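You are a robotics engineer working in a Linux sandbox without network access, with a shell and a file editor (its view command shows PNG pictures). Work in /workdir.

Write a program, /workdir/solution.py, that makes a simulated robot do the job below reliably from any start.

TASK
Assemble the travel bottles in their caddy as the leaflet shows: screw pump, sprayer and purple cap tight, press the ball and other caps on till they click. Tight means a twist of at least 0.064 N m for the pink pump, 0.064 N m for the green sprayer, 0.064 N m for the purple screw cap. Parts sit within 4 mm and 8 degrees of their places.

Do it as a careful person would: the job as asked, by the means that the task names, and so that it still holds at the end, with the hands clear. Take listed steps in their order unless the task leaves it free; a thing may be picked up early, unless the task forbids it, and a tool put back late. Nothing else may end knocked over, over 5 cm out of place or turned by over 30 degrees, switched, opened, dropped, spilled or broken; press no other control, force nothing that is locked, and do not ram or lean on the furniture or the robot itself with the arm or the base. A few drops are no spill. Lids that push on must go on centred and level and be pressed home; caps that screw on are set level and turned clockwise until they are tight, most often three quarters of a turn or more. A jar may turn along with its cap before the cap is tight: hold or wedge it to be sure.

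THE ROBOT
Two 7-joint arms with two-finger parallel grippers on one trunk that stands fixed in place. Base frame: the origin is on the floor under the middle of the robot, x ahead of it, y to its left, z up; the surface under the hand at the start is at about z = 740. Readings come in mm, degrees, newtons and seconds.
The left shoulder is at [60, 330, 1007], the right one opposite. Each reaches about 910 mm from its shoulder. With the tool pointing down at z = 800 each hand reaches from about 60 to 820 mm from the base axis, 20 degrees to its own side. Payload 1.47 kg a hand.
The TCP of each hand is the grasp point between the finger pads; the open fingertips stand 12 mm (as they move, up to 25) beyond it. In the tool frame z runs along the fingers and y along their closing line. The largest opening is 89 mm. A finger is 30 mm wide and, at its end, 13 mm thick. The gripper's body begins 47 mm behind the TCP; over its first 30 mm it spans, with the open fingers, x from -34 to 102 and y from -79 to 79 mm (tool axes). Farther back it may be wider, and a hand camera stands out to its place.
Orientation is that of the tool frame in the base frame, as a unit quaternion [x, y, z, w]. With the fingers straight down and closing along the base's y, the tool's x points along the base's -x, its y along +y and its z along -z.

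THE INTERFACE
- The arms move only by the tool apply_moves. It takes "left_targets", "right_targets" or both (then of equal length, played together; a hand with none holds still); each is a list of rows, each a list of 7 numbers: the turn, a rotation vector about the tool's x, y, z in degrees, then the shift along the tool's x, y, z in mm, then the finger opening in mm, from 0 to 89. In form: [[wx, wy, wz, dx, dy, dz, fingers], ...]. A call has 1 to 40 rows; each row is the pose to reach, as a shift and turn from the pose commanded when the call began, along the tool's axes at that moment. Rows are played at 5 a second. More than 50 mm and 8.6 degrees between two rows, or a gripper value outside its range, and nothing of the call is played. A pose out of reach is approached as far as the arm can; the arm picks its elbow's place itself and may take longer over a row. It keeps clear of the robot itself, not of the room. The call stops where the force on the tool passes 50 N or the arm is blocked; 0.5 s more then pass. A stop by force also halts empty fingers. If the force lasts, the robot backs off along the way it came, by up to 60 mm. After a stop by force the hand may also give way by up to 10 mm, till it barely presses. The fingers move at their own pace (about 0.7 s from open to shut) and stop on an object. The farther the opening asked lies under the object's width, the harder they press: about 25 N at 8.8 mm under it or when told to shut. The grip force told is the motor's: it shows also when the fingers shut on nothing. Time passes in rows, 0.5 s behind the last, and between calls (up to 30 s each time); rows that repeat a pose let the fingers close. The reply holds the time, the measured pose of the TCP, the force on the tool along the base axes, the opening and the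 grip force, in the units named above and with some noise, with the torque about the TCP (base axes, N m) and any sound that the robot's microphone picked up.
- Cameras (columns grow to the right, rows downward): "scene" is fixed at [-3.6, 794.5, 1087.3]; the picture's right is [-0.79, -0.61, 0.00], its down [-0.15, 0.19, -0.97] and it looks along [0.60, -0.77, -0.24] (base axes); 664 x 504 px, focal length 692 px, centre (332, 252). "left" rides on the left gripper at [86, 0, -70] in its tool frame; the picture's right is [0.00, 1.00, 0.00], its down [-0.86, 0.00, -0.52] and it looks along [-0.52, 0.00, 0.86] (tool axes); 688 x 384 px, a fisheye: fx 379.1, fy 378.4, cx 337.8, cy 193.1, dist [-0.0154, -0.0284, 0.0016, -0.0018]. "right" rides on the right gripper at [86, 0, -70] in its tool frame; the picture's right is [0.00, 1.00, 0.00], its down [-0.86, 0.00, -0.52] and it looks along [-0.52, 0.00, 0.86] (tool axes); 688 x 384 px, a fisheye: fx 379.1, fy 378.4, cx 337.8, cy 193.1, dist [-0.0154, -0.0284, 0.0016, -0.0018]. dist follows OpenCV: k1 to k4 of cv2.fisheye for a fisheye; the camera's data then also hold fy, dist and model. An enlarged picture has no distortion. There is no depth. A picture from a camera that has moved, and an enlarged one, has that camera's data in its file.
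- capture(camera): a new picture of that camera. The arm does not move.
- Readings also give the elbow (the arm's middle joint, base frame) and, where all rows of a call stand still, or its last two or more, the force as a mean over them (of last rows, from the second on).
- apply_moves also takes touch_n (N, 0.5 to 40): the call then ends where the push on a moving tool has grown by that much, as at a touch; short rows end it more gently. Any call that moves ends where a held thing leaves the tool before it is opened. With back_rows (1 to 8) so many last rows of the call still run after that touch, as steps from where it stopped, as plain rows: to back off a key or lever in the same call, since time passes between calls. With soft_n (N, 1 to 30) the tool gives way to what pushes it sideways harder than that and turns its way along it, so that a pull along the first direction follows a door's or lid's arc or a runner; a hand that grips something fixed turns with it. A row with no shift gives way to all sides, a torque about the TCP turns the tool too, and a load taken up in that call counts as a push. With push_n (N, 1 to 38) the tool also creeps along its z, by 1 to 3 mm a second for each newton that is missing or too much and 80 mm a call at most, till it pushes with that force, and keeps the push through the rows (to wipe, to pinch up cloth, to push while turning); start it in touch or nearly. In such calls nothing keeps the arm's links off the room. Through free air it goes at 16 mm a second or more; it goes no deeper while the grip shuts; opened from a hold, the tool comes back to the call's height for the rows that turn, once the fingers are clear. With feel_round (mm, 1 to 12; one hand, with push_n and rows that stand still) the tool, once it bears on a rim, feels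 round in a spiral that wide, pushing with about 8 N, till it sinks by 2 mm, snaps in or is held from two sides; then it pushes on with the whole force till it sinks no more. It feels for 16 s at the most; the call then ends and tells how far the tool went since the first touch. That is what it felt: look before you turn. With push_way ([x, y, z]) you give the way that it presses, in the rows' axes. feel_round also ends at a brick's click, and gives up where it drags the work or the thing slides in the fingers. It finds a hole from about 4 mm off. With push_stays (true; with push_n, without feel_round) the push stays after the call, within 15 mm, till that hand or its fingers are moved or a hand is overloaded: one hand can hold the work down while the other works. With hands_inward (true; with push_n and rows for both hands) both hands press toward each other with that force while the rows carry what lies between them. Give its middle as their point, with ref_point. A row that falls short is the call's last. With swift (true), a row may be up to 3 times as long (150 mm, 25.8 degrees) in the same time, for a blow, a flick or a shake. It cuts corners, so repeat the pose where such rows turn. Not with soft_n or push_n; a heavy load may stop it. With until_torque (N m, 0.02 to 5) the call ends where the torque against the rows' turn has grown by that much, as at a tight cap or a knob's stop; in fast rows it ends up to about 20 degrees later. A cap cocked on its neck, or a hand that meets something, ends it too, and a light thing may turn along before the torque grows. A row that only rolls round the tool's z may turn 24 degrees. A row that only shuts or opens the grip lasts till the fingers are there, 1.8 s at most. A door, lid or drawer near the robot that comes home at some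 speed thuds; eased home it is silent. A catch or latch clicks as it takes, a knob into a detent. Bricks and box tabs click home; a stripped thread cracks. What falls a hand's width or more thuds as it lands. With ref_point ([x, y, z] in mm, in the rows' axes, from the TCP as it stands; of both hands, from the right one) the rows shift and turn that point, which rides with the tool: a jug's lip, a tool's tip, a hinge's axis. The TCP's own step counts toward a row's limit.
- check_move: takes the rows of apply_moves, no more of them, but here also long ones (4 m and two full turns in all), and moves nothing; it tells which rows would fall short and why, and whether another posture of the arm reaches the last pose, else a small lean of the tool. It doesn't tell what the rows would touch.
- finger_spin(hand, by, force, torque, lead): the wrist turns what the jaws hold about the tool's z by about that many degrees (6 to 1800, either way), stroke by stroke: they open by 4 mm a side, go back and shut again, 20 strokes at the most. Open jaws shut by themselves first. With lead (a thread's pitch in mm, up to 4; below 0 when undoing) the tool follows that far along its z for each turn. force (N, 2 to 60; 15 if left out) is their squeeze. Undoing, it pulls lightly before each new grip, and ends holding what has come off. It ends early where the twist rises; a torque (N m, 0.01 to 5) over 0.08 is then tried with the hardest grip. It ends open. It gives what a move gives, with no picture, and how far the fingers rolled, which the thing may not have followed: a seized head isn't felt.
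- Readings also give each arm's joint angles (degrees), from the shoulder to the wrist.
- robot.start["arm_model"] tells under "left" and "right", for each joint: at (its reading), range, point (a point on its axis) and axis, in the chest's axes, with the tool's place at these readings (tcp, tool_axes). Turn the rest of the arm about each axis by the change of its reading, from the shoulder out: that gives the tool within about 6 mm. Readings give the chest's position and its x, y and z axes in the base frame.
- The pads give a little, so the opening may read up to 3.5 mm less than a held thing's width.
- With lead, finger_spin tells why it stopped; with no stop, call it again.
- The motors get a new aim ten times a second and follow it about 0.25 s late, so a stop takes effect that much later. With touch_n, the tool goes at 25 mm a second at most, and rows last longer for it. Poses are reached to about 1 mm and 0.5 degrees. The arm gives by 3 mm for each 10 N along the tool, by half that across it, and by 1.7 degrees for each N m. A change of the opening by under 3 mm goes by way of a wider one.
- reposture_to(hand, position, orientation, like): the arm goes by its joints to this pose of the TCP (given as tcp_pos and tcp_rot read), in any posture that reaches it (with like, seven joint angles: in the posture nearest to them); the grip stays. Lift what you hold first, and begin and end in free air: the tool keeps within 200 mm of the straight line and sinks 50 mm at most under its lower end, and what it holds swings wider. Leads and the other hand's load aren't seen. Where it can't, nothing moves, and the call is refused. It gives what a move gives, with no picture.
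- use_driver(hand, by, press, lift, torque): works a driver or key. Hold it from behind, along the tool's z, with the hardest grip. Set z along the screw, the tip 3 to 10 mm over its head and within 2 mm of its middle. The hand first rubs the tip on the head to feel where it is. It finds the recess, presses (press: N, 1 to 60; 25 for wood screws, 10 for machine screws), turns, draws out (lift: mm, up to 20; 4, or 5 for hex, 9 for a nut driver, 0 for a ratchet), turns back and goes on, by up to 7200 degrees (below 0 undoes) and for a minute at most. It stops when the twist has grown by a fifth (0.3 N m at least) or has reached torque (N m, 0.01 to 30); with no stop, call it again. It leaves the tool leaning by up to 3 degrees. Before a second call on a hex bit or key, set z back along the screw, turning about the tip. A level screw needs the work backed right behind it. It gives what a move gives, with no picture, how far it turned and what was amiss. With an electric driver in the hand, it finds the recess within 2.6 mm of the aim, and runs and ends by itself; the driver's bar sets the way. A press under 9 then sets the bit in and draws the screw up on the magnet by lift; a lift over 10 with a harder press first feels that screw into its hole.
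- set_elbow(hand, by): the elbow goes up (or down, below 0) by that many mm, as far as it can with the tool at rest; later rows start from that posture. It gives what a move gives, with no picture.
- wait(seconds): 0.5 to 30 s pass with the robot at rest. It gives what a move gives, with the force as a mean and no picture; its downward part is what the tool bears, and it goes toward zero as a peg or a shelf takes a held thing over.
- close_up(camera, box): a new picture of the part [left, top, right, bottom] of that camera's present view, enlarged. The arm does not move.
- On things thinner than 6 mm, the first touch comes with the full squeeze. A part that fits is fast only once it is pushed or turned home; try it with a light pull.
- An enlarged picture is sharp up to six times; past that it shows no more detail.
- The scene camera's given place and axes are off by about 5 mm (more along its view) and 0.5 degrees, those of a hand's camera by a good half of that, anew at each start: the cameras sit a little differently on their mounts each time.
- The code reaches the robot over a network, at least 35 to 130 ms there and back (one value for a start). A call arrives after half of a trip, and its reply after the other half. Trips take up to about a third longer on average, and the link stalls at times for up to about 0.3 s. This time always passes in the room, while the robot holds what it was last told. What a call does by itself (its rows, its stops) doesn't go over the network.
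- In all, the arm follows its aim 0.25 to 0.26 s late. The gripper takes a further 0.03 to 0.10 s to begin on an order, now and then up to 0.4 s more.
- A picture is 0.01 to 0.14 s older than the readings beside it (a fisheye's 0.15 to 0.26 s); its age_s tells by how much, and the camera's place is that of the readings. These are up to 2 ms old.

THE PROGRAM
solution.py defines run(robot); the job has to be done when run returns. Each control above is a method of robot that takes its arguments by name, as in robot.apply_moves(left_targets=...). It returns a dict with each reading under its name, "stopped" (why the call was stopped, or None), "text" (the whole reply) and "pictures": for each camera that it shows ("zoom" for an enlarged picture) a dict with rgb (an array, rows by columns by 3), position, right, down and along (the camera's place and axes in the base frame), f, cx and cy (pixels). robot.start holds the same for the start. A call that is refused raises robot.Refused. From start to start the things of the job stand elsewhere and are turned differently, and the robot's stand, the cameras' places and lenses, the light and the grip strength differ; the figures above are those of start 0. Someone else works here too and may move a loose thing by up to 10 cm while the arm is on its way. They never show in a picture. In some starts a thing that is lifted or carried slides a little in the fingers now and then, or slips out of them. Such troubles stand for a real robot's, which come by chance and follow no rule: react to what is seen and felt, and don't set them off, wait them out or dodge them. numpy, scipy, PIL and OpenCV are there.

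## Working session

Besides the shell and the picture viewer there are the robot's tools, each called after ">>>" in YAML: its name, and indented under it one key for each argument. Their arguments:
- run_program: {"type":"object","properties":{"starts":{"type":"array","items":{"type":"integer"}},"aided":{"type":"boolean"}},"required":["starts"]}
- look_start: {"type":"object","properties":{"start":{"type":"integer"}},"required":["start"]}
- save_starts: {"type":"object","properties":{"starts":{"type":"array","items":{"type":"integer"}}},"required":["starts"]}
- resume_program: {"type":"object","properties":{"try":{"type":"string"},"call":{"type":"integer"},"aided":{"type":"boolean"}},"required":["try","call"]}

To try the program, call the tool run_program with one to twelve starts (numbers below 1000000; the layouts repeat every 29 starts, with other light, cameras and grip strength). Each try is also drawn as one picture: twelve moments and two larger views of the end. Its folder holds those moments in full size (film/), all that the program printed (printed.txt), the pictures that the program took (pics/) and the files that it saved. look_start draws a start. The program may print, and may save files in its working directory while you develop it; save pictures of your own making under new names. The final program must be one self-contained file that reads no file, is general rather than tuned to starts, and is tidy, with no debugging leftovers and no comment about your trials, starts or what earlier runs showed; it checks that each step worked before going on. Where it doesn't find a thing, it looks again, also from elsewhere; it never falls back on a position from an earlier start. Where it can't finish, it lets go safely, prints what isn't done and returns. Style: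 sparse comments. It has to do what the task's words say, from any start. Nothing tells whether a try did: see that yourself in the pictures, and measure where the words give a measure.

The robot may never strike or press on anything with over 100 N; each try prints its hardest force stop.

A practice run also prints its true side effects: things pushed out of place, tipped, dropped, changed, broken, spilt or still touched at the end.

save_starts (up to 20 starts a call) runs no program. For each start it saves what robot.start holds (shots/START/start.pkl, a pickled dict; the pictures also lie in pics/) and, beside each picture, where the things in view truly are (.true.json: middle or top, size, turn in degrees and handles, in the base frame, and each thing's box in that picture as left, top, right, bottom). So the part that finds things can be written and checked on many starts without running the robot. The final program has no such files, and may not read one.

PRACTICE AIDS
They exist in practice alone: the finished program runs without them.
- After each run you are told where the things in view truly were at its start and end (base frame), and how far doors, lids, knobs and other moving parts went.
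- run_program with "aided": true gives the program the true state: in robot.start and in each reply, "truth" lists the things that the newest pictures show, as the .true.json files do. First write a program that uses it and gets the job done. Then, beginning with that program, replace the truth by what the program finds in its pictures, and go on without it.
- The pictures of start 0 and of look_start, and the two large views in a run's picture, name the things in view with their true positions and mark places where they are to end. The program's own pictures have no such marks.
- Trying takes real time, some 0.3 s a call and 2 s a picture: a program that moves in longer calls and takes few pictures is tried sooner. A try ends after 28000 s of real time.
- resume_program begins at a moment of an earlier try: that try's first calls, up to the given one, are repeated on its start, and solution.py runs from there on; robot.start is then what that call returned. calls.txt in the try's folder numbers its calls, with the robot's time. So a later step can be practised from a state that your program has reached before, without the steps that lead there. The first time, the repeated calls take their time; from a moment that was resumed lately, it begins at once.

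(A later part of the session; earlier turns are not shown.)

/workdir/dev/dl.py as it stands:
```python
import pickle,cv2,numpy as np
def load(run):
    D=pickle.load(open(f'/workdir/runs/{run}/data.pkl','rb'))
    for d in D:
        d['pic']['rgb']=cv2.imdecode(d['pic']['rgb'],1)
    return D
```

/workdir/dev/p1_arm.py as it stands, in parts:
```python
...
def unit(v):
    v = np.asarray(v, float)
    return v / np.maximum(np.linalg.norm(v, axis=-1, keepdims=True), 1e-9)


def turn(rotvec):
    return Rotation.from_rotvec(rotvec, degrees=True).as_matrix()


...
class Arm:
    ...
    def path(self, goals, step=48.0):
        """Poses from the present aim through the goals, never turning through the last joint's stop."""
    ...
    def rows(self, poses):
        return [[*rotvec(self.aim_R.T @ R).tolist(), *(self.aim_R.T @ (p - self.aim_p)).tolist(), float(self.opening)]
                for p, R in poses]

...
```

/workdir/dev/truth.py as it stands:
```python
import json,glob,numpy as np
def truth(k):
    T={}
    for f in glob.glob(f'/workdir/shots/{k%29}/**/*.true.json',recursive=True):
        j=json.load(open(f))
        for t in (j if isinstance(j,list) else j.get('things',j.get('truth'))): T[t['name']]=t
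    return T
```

```bash
cd /workdir && cat > dev/p2_view.py <<'E'


class View:
    """One picture of a hand camera, with the tool's pose at that time."""

    def __init__(self, arm, picture):
        self.arm, self.lens = arm, {k: v for k, v in picture.items() if k != 'rgb'}
        self.rgb = picture['rgb']
        self.p, self.R = arm.pose()
        self.focal = np.array([picture['f'], picture.get('fy', picture['f'])])
        self.centre = np.array([picture['cx'], picture['cy']]) - PIXEL
        self.dist = np.array(picture['dist'], float) if picture.get('model') == 'fisheye' else None
        self.place()

    def place(self):
        mount = self.arm.mount
        self.eye = np.array(self.lens['position']) + self.R @ mount[:3]
        self.axes = np.array([self.lens[k] for k in ('right', 'down', 'along')]) @ turn(self.R @ mount[3:]).T

    def project(self, points):
        v = (points - self.eye) @ self.axes.T
        if self.dist is None:
            return v[..., :2] / np.maximum(v[..., 2:], 1e-3) * self.focal + self.centre
        r = np.hypot(v[..., 0], v[..., 1]) + 1e-9
        t = np.minimum(np.arctan2(r, v[..., 2]), 1.25)
        return v[..., :2] * (t * np.polyval([*self.dist[::-1], 1.0], t * t) / r)[..., None] * self.focal + self.centre

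    def rays(self, pixels):
        q = (np.asarray(pixels, float) - self.centre) / self.focal
        if self.dist is not None:
            q = cv2.fisheye.undistortPoints(q.reshape(-1, 1, 2), np.eye(3), self.dist).reshape(q.shape)
        return unit(np.concatenate([q, np.ones_like(q[..., :1])], -1) @ self.axes)

    def ground(self, pixels, z):
        d = self.rays(pixels)
        return self.eye + d * (z - self.eye[2]) / np.minimum(d[..., 2:], -1e-3)

    def sample(self, image, points):
        uv = self.project(points).astype(np.float32)
        flat = uv.reshape(-1, 2)
        padded = np.resize(flat, (len(flat) // 512 + 1, 512, 2))
        values = cv2.remap(image, padded, None, cv2.INTER_LINEAR)
        return values.reshape(-1, *image.shape[2:])[:len(flat)].reshape(*uv.shape[:-1], *image.shape[2:])
E
cat > dev/fake.py <<'E'
import sys; sys.path.insert(0,'/workdir/dev')
from dl import *; from cat import cat
class FakeArm:
    def __init__(s,side): s.side=side; s.mount=np.zeros(6); s.cur=None
    def pose(s): return s.cur['pose']
    def reading(s,n): return s.cur['width']
def views(View,run):
    D=load(run); arms={s:FakeArm(s) for s in('left','right')}; V=[]
    for d in D:
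        a=arms[d['side']]; a.cur=d; v=View(a,d['pic']); v.tag=d['tag']; v.truth={t['name']:t for t in d['truth'] or []}; V.append(v)
    return V,arms
E
python3 - <<'E'
exec(open('/workdir/dev/p1_arm.py').read()); PIXEL=0.
exec(open('/workdir/dev/p2_view.py').read()); exec(open('/workdir/dev/fake.py').read())
V,arms=views(View,'013_start29')
for v in V[2],V[3],V[12]: print(v.lens, v.R.T@(v.eye-v.p), v.axes@v.R)
E
```

```text
{'position': array([ 324.6,  255.7, 1129. ]), 'right': array([-0.4997,  0.8662, -0.0043]), 'down': array([0.7406, 0.4298, 0.5163]), 'along': array([ 0.4491,  0.2548, -0.8564]), 'f': 379.1, 'cx': 337.8, 'cy': 193.1, 'fy': 378.4, 'dist': array([-0.0154, -0.0284,  0.0016, -0.0018]), 'model': 'fisheye', 'age_s': 0.198} [ 8.62898927e+01 -1.05220936e-02 -6.95783321e+01] [[ 1.27569031e-03  1.00000969e+00 -8.23965591e-05]
 [-8.56738638e-01  1.04529446e-03 -5.15538460e-01]
 [-5.15566443e-01  7.03309410e-04  8.56869627e-01]]
{'position': array([ 322.8, -256.5, 1130. ]), 'right': array([0.4972, 0.8677, 0.0009]), 'down': array([ 0.7417, -0.4255,  0.5184]), 'along': array([ 0.4502, -0.257 , -0.8551]), 'f': 379.1, 'cx': 337.8, 'cy': 193.1, 'fy': 378.4, 'dist': array([-0.0154, -0.0284,  0.0016, -0.0018]), 'model': 'fisheye', 'age_s': 0.209} [ 86.05723971   0.33494151 -69.32134813] [[ 1.64164618e-03  1.00005343e+00  1.54649252e-03]
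 [-8.55817137e-01  2.23810119e-03 -5.17184415e-01]
 [-5.17176378e-01 -4.03550187e-04  8.55834962e-01]]
{'position': array([624.7, 276.4, 974.5]), 'right': array([-0.9211, -0.3893, -0.001 ]), 'down': array([-0.3339,  0.7886,  0.5164]), 'along': array([-0.2003,  0.476 , -0.8563]), 'f': 903.2, 'cx': 332.8, 'cy': 469.1, 'age_s': 0.2} [ 86.29954646   0.13475986 -69.69584005] [[ 1.20136991e-03  9.99989405e-01 -6.67814412e-04]
 [-8.56944928e-01  7.22197782e-04 -5.15454168e-01]
 [-5.15478564e-01  1.23735364e-03  8.56869943e-01]]
```

```bash
cd /workdir && python3 - <<'E'
import sys; sys.path.insert(0,'/workdir/dev')
from truth import *
for k in range(29):
    T=truth(k); b=T['blue felt board']; B=np.array(b['centre'])
    names=sorted(n for n in T if not any(w in n for w in('bottle','pump','sprayer','cap','ball','felt','folded')))
    print(k,b['yaw'],*[f"| {n[:14]} {(np.array(T[n]['centre'])-B).astype(int)} {T[n].get('yaw')} {np.array(T[n]['size']).astype(int)}" for n in names])
E
```

```text
0 -94.0
1 -90.0Traceback (most recent call last):
  File "<stdin>", line 6, in <module>
KeyError: 'size'
```

```bash
cd /workdir && cat > dev/t_cal.py <<'E'
import time,sys
exec(open('/workdir/dev/p1_arm.py').read()); PIXEL=0.
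exec(open('/workdir/dev/p2_view.py').read()); exec(open('/workdir/dev/fake.py').read())
def ortho(v,x0,y0,n,m,z,s=1.):
    g=np.stack([*np.meshgrid(x0+s*np.arange(n),y0+s*np.arange(m),indexing='ij'),np.full((n,m),z)],-1)
    return g,v.sample(v.rgb,g)
def matches(V,z=748.):
    O=[]
    for v in V:
        g,im=ortho(v,200,-420,580,900,z); f=cv2.GaussianBlur(im.astype(np.float32),(0,0),2)+1
        felt=((f[...,2]>f[...,0]*1.2)&(f[...,1]>f[...,0]*1.08)&(f[...,2]>f[...,1]*1.05)).astype(np.uint8)
        l=np.log(im.astype(np.float32).sum(-1)+10)
        O.append((cv2.GaussianBlur(l,(0,0),.8)-cv2.GaussianBlur(l,(0,0),3),cv2.erode(felt,np.ones((37,37)))))
    M=[]
    for i in range(len(V)):
        for j in range(i):
            both=O[i][1]&O[j][1]
            idx=np.argwhere(both[30:-30:20,30:-30:20])*20+30
            idx=idx[np.random.default_rng(0).permutation(len(idx))[:30]]
            a=[];b=[]
            for r,c in idx:
                sc=cv2.matchTemplate(O[j][0][r-30:r+31,c-30:c+31],O[i][0][r-16:r+17,c-16:c+17],cv2.TM_CCOEFF_NORMED)
                p,q=np.unravel_index(sc.argmax(),sc.shape)
                if sc[p,q]<.45 or not(0<p<28 and 0<q<28): continue
                dp=(sc[p+1,q]-sc[p-1,q])/(2*(2*sc[p,q]-sc[p+1,q]-sc[p-1,q])); dq=(sc[p,q+1]-sc[p,q-1])/(2*(2*sc[p,q]-sc[p,q+1]-sc[p,q-1]))
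                a.append(g[r,c]); b.append(g[r,c]+[p+dp-14,q+dq-14,0])
            if a: M.append((V[i],V[i].project(np.array(a)),V[j],V[j].project(np.array(b))))
    return M
for run in sys.argv[1:]:
  V,arms=views(View,run)
  for name,S in(('survey',[v for v in V if v.tag in('survey',)]),('all',[v for v in V if v.tag!='start'])):
    for a in arms.values(): a.mount=np.zeros(6)
    for v in V: v.place()
    t=time.time(); M=matches(S); t1=time.time()
    def res(x):
        arms['left'].mount=x[:6]*[1,1,1,.1,.1,.1]; arms['right'].mount=x[6:12]*[1,1,1,.1,.1,.1]
        for v in S: v.place()
        return np.concatenate([(u.ground(a,748+x[12])-w.ground(b,748+x[12]))[:,:2].ravel() for u,a,w,b in M]+[x*.05])
    r=least_squares(res,np.zeros(13),loss='soft_l1',f_scale=.3,diff_step=None)
    e=res(r.x)[:-13]
    print(run,name,len(M),len(e)//2,'t %.1f %.1f'%(t1-t,time.time()-t1),np.round(r.x,2),'res',np.round(np.percentile(abs(e),[50,90,99]),2))
E
python3 dev/t_cal.py 013_start29 013_start31 013_start32 013_start35
```

```text
013_start29 survey 34 921 t 1.6 0.7 [-1.14 -0.23  1.13  1.78 -2.83 -0.17  0.5   4.06 -0.17  2.38 -4.18 -0.2
 -0.13] res [0.14 0.39 0.92]
013_start29 all 229 2616 t 4.2 3.5 [-1.06 -2.07  1.24 -0.25 -2.82 -0.85  0.86  3.71  0.01  2.06 -4.64 -0.19
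 -0.26] res [0.23 0.73 1.34]Traceback (most recent call last):
  File "/workdir/dev/t_cal.py", line 41, in <module>
    print(run,name,len(M),len(e)//2,'t %.1f %.1f'%(t1-t,time.time()-t1),np.round(r.x,2),'res',np.round(np.percentile(abs(e),[50,90,99]),2))
                                                                                                       ~~~~~~~~~~~~~^^^^^^^^^^^^^^^^^^^
    return _quantile_unchecked(
        a, q, axis, out, overwrite_input, method, keepdims, weights)
    return _ureduce(a,
                    func=_quantile_ureduce_func,
    ...<5 lines>...
                    overwrite_input=overwrite_input,
                    method=method)
    r = func(a, **kwargs)
    result = _quantile(arr,
                       quantiles=q,
    ...<2 lines>...
                       out=out,
                       weights=wgt)
    slices_having_nans = np.isnan(arr[-1, ...])
                                  ~~~^^^^^^^^^
IndexError: index -1 is out of bounds for axis 0 with size 0
```

```bash
cd /workdir && python3 - <<'E'
import sys; sys.path.insert(0,'/workdir/dev')
from truth import *
for k in range(29):
    T=truth(k); b=T['blue felt board']; B=np.array(b['centre'])
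    names=sorted(n for n in T if not any(w in n for w in('bottle','pump','sprayer','cap','ball','felt','folded')))
    print(k,b['yaw'],*[f"| {n[:14]} {(np.array(T[n]['centre'])-B).astype(int)} {T[n].get('yaw')} {np.array(T[n].get('size',0)).astype(int)}" for n in names])
from dl import *; from cat import cat
ims=[]
for r in (31,32,35):
    D=load(f'013_start{r}'); S=[d['pic']['rgb'][...,::-1].copy() for d in D if d['tag'] in('survey',)]
    ims+=[S[i] for i in (0,1,2,3,6,7)]
cat('/workdir/dev/v.png',ims,3,.9)
E
```

```text
0 -94.0
1 -90.0
2 -91.0 | lilac t-shirt [106 470  44] None 0 | white washing  [ 84 462  41] -180.0 [310 250  90]
3 -90.0 | lilac t-shirt [112 488  44] None 0
4 -92.0
5 -92.0
6 -90.0
7 -90.0 | lilac t-shirt [112 488  44] None 0 | white washing  [ 90 480  41] -180.0 [310 250  90]
8 -93.0 | lilac t-shirt [ 83 446  44] None 0 | white washing  [ 61 438  41] -180.0 [310 250  90]
9 -90.0 | lilac t-shirt [112 488  44] None 0
10 -90.0 | lilac t-shirt [113 488  44] None 0 | white washing  [ 90 480  41] 180.0 [310 250  90]
11 -91.0
12 -90.0
13 -95.0 | lilac t-shirt [107 478  44] None 0 | white washing  [ 85 470  41] -180.0 [310 250  90]
14 -90.0 | lilac t-shirt [113 488  44] None 0 | white washing  [ 90 480  41] 180.0 [310 250  90]
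15 -93.0
16 -90.0 | lilac t-shirt [113 488  44] None 0
17 -90.0
18 -90.0 | lilac t-shirt [112 488  44] None 0 | white washing  [ 90 480  41] -180.0 [310 250  90]
19 -89.0 | lilac t-shirt [110 498  44] None 0 | white washing  [ 88 490  41] -180.0 [310 250  90]
20 -90.0 | lilac t-shirt [113 488  44] None 0 | white washing  [ 90 480  41] 180.0 [310 250  90]
21 -90.0
22 -92.0 | lilac t-shirt [109 470  44] None 0 | white washing  [ 87 462  41] -180.0 [310 250  90]
23 -88.0
24 -90.0 | lilac t-shirt [112 488  44] None 0 | white washing  [ 90 480  41] -180.0 [310 250  90]
25 -90.0
26 -92.0 | lilac t-shirt [102 493  44] None 0 | white washing  [ 79 485  41] 180.0 [310 250  90]
27 -93.0 | lilac t-shirt [101 477  44] None 0
28 -90.0
```

View /workdir/dev/v.png

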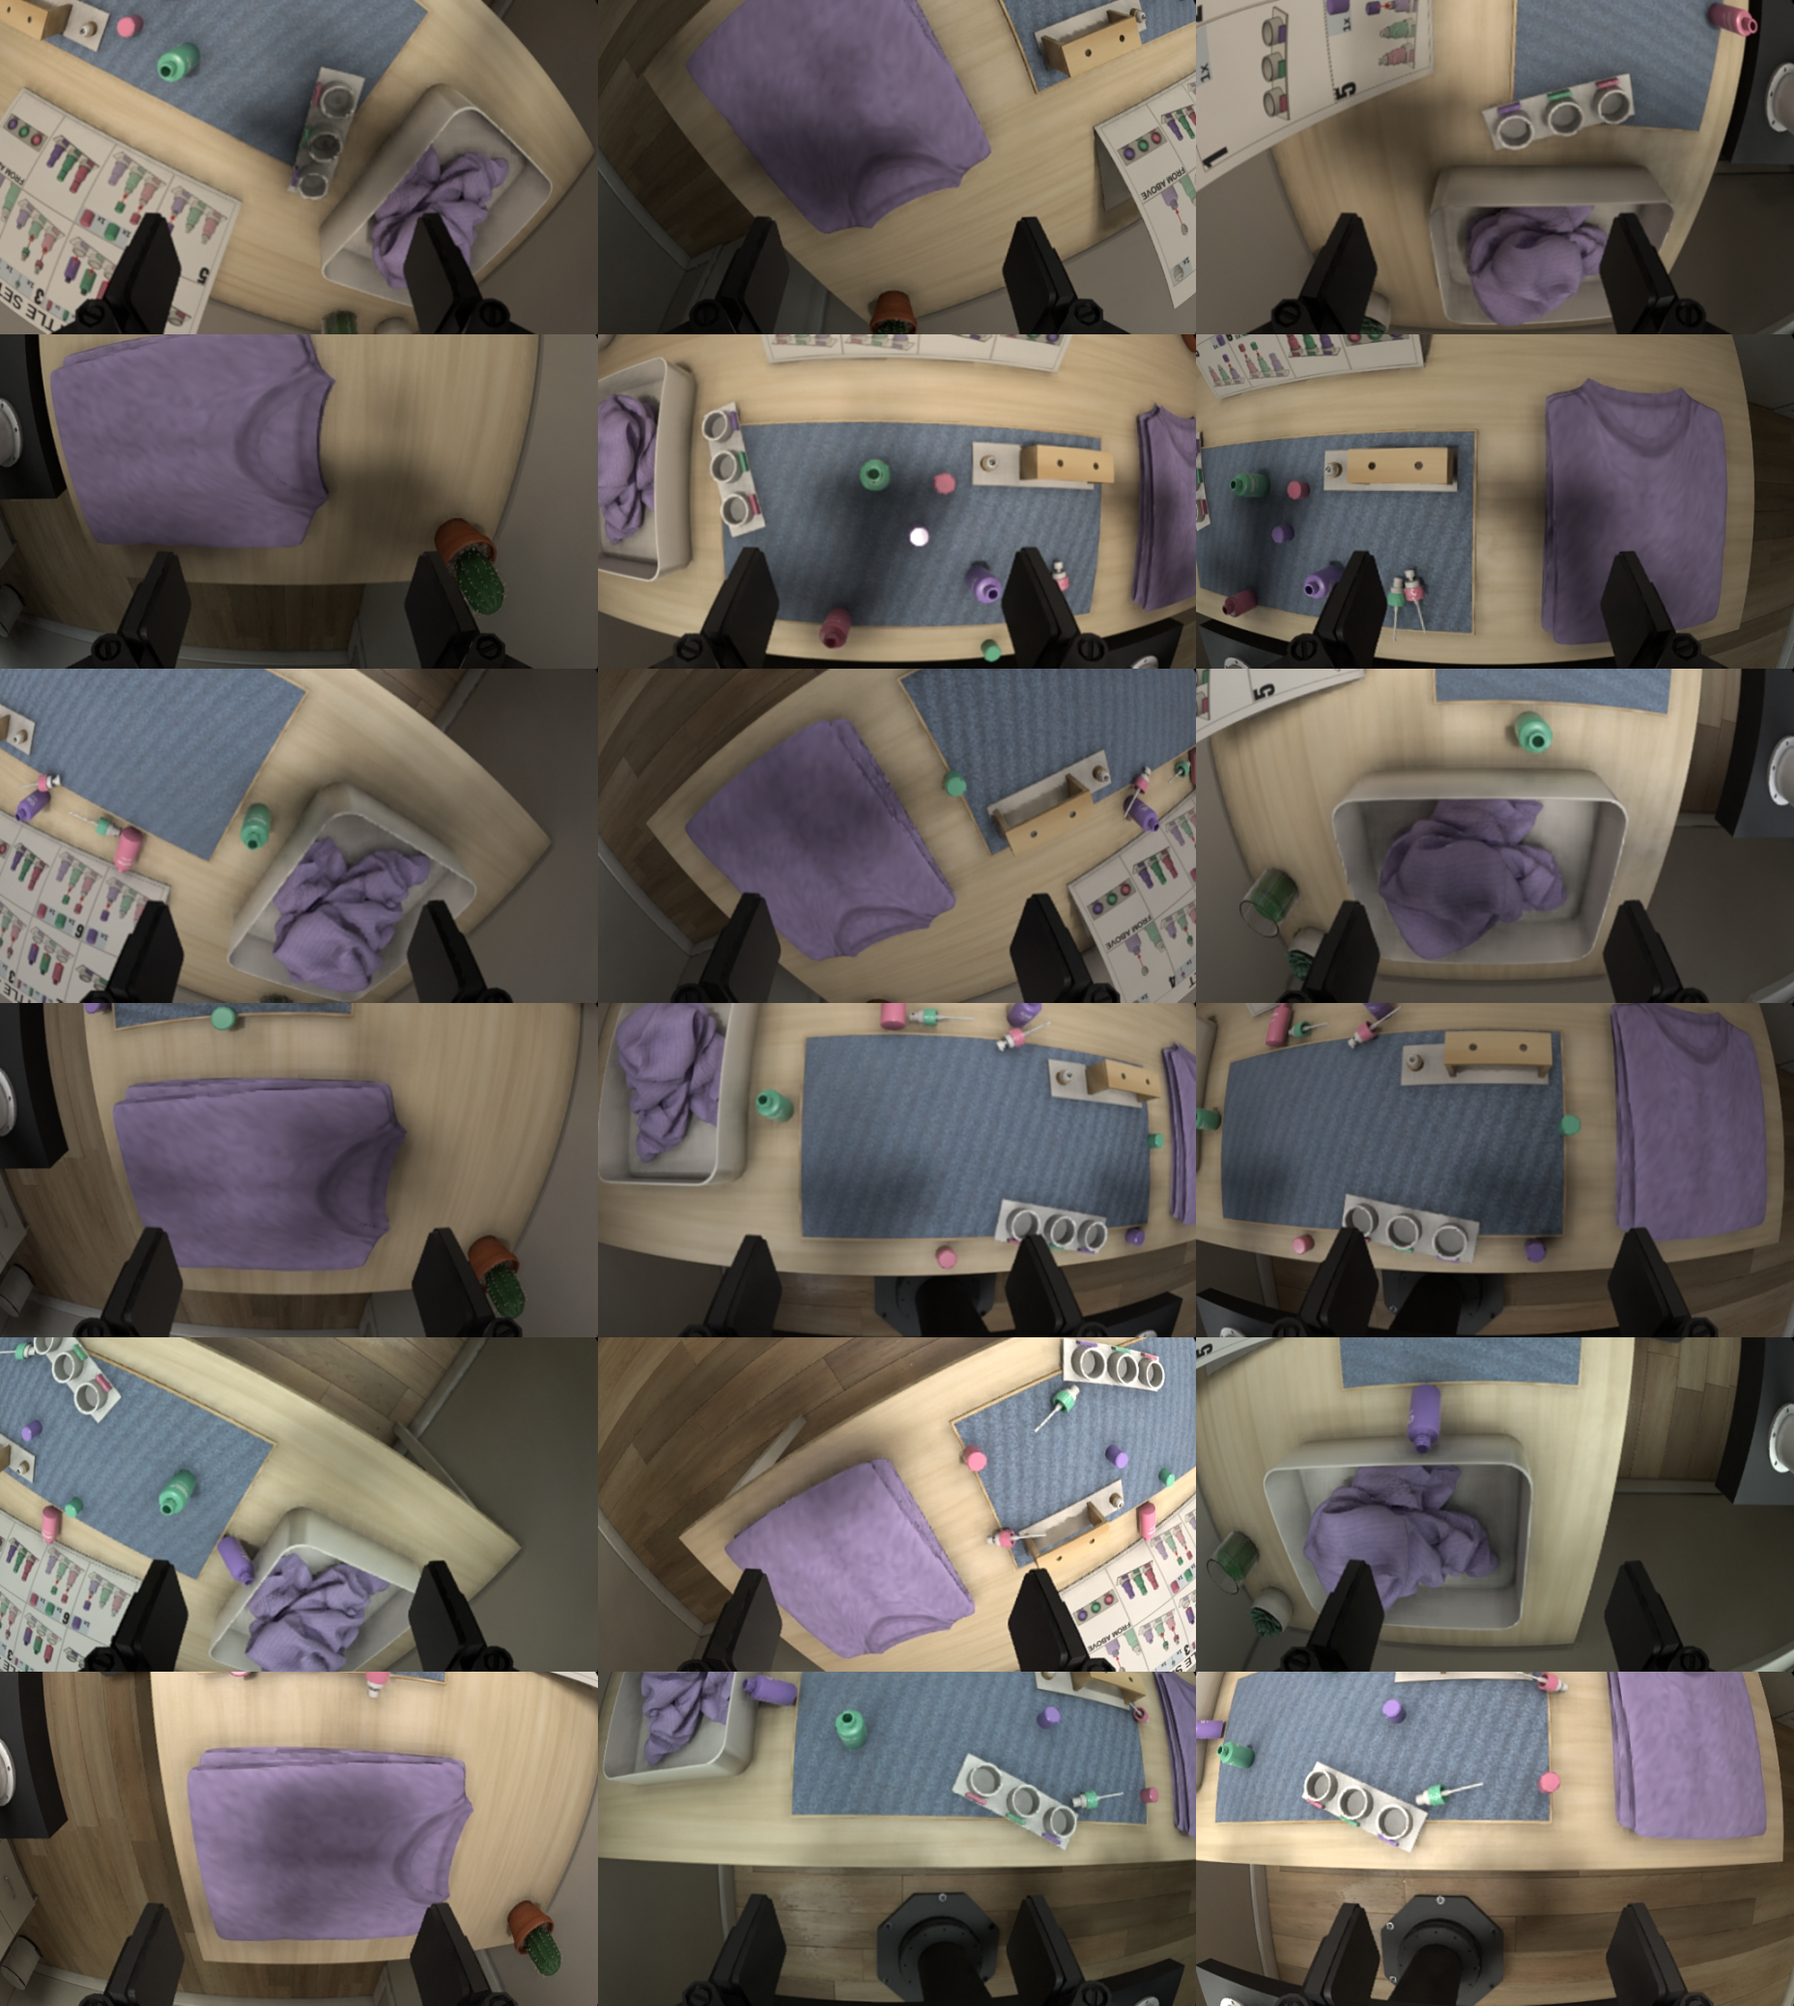

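```bash
cd /workdir && cat >> dev/fake.py <<'E'
import pickle
from truth import truth
def start_views(View,k):
    s=pickle.load(open(f'/workdir/shots/{k}/start.pkl','rb')); V=[]
    for side in('left','right'):
        a=FakeArm(side); a.cur=dict(pose=(np.array(s[side+'_tcp_pos']),Rotation.from_quat(s[side+'_tcp_rot']).as_matrix()),width=88)
        V.append(View(a,s['pictures'][side]))
    return V
from scipy.spatial.transform import Rotation
E
cat > dev/t_col.py <<'E'
exec(open('/workdir/dev/p1_arm.py').read()); PIXEL=0.
exec(open('/workdir/dev/p2_view.py').read()); exec(open('/workdir/dev/fake.py').read())
rng=np.random.default_rng(0); rows=[]
def ch(c): c=np.log(c+8.); return np.stack([c[...,0]-c[...,1],c[...,2]-c[...,1],c[...,1]],-1)
for k in range(29):
    T=truth(k); B=np.array(T['blue felt board']['centre'])
    for v in start_views(View,k):
        im=cv2.GaussianBlur(v.rgb,(0,0),1)
        def med(P,n=8):
            c=v.sample(im,P).astype(float); uv=v.project(P); ok=(uv[:,0]>3)&(uv[:,0]<684)&(uv[:,1]>3)&(uv[:,1]<250)
            return np.median(ch(c[ok]),0) if ok.sum()>n else np.full(3,np.nan)
        box=lambda c,h,n=400: np.array(c)+rng.uniform(-1,1,(n,3))*h
        r=dict(felt=med(box(B+[0,0,4],[120,250,0]),30),table=med(np.r_[box(B+[0,-320,-4],[120,15,0]),box(B+[-165,0,-4],[8,250,0])],30),shirt=med(box(B+[50,-490,30],[100,80,0]),30))
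        for c in('pink','green','purple'): r[c]=med(box(T[c+' travel bottle']['centre'],[9,9,12],40))
        r['rack']=med(box(np.array(T['wooden pump rack']['centre'])+[0,-20,32],[10,40,0],40)) if 'wooden pump rack' in T else np.full(3,np.nan)
        r['caddy']=med(box(T['white bottle caddy']['centre'],[14,14,0],40))
        rows.append(r)
F=np.array([r['felt'] for r in rows]); np.set_printoptions(precision=2,suppress=True,linewidth=200)
print('felt',np.nanpercentile(F,[0,10,50,90,100],0).T)
for n in rows[0]:
    if n=='felt': continue
    X=np.array([r[n] for r in rows]); print(n,np.isfinite(X[:,0]).sum(),'\n',np.nanpercentile(X-F,[3,15,50,85,97],0).T)
E
python3 dev/t_col.py
```

```text
felt [[-0.16 -0.13 -0.1  -0.05 -0.04]
 [ 0.05  0.07  0.11  0.16  0.18]
 [ 4.5   4.7   4.83  4.97  5.18]]
table 52 
 [[ 0.18  0.19  0.2   0.2   0.23]
 [-0.3  -0.3  -0.29 -0.28 -0.27]
 [-0.11  0.09  0.23  0.31  0.35]]
shirt 37 
 [[ 0.2   0.21  0.22  0.22  0.22]
 [ 0.11  0.11  0.12  0.12  0.13]
 [-0.31 -0.15 -0.07 -0.03  0.03]]
pink 35 
 [[ 0.49  0.52  0.56  0.58  0.61]
 [ 0.    0.02  0.03  0.04  0.04]
 [-0.61 -0.42 -0.19 -0.    0.05]]
green 44 
 [[-0.36 -0.35 -0.33 -0.26 -0.18]
 [-0.33 -0.31 -0.29 -0.27 -0.24]
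 [-0.49 -0.32  0.16  0.28  0.52]]
purple 42 
 [[ 0.22  0.24  0.27  0.28  0.3 ]
 [ 0.18  0.24  0.27  0.3   0.31]
 [-0.68 -0.38 -0.19 -0.02  0.09]]
rack 35 
 [[ 0.22  0.23  0.24  0.25  0.25]
 [-0.4  -0.39 -0.37 -0.35 -0.35]
 [-0.18 -0.13  0.21  0.39  0.42]]
caddy 55 
 [[ 0.1   0.1   0.11  0.11  0.11]
 [-0.16 -0.15 -0.14 -0.14 -0.13]
 [-0.22 -0.05  0.19  0.25  0.28]]
```

```bash
cd /workdir && cat > dev/t_col2.py <<'E'
exec(open('/workdir/dev/p1_arm.py').read()); PIXEL=0.
exec(open('/workdir/dev/p2_view.py').read()); exec(open('/workdir/dev/fake.py').read())
np.set_printoptions(precision=2,suppress=True,linewidth=200)
def cast(rgb):
    c=np.log(cv2.GaussianBlur(rgb,(0,0),2)[::2,::2].reshape(-1,3)+8.); c=c[(c[:,1]>4.1)&(c.max(1)<5.5)]
    e=np.arange(-.605,.61,.01); H=ndimage.gaussian_filter(np.histogram2d(c[:,0]-c[:,1],c[:,2]-c[:,1],[e,e])[0],1.)
    S=H*np.roll(H,(-20,29),(0,1))**.3; S[65:]=0; S[:,:58]=0
    return (np.array(np.unravel_index(S.argmax(),S.shape))-60)
for r in (29,31,32,35):
    V,arms=views(View,f'013_start{r}')
    for s in arms: print(r,s,*[cast(v.rgb) for v in V if v.arm.side==s][:14])
E
python3 dev/t_col2.py; python3 - <<'E'
import sys; sys.path.insert(0,'/workdir/dev')
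from dl import *
seen={}
for r in (29,31,32,35):
    D=load(f'013_start{r}'); T={}
    for d in D: T.update({t['name']:t for t in d['truth'] or []})
    B=np.array(T['blue felt board']['centre'])
    for n,t in T.items():
        if not any(w in n for w in('travel','pump','sprayer','cap','ball','felt')) or 'rack' in n: print(r,n,np.array(t['centre'])-[*B[:2],0],t.get('size'),t.get('yaw'),t.get('foot_top_z'))
E
```

```text
29 left [-13   9] [-14  10] [-14  10] [-14  10] [-14  10] [-14  10] [-13  10] [-13  10] [-14  10] [-14  10] [-14  10] [-14  10] [-14  10] [-14  10]
29 right [-13  11] [-13  11] [-3 -1] [-14  12] [-14  12] [-14  12] [-14  12] [-14  11]
31 left [-7  7] [-7  7] [-7  7] [-7  7] [-7  7] [-7  7] [-7  7] [-7  7] [-7  7] [-8  8] [-7  7] [-7  7] [ 4 33] [-7  7]
31 right [-9  8] [-8  8] [ 3 -2] [-9  8] [-9  8] [-9  8] [-10   9] [-9  8] [-9  8] [-9  8]
32 left [-10  12] [-11  12] [-10  11] [-10  12] [-10  12] [-10  12] [-10  11] [-10  11] [-10  12] [-9 11] [-10  12] [-10  12] [-10  12] [-11  12]
32 right [-9 11] [-9 11] [-9 11] [-9 11] [-9 11] [-9 11] [-9 11] [-9 11] [-10  12] [-10  12] [-9 11] [-9 11] [-10  11] [-10  11]
35 left [-15  10] [-15  11] [-15  10] [-15  11] [-15  11] [-15  11] [-14  10] [-14  10] [-15  10] [-15  10] [-14  10] [-15  11] [-14  10] [-14  11]
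35 right [-9 10] [-9 10] [ 0 -2] [-9 10] [-9 10] [-9 10] [-8 10] [-9 10] [-8 10] [-8 10] [-9 10] [-9 10] [-8 10] [-9 10]
29 white bottle caddy [-79.  92. 762.] [184.0, 56.0, 28.0] -1.0 [748.0, 776.0]
29 wooden pump rack [  75. -165.  780.] [191.0, 56.0, 64.0] -94.0 [748.0, 812.0]
29 lilac t-shirt [123. 456. 788.] None None None
29 white washing basket [101. 448. 785.] [310.0, 250.0, 90.0] -180.0 [740.0, 830.0]
29 folded lilac t-shirt [  62. -521.  749.] [286.0, 372.0, 20.0] -91.0 [736.0, 762.0]
31 white bottle caddy [ 81. 259. 762.] [184.0, 56.0, 28.0] 17.0 [748.0, 776.0]
31 wooden pump rack [  82. -162.  780.] [191.0, 56.0, 64.0] -91.0 [748.0, 812.0]
31 lilac t-shirt [106. 470. 788.] None None None
31 white washing basket [ 84. 462. 785.] [310.0, 250.0, 90.0] -180.0 [740.0, 830.0]
31 folded lilac t-shirt [  45. -507.  749.] [286.0, 372.0, 20.0] -91.0 [736.0, 762.0]
32 white bottle caddy [-129.  -74.  762.] [184.0, 56.0, 28.0] -101.0 [748.0, 776.0]
32 wooden pump rack [  85. -160.  780.] [191.0, 56.0, 64.0] -90.0 [748.0, 812.0]
32 folded lilac t-shirt [  51. -489.  749.] [286.0, 372.0, 20.0] -91.0 [736.0, 762.0]
32 lilac t-shirt [112. 488. 788.] None None None
32 white washing basket [ 90. 480. 785.] [310.0, 250.0, 90.0] -180.0 [740.0, 830.0]
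35 white bottle caddy [-115.  -26.  762.] [184.0, 56.0, 28.0] -115.0 [748.0, 776.0]
35 wooden pump rack [  84. -161.  780.] [191.0, 56.0, 64.0] -90.0 [748.0, 812.0]
35 folded lilac t-shirt [  39. -506.  749.] [286.0, 372.0, 20.0] -91.0 [736.0, 762.0]
35 white washing basket [ 78. 464. 785.] [310.0, 250.0, 90.0] 180.0 [740.0, 830.0]
35 lilac t-shirt [100. 472. 788.] None None None
```

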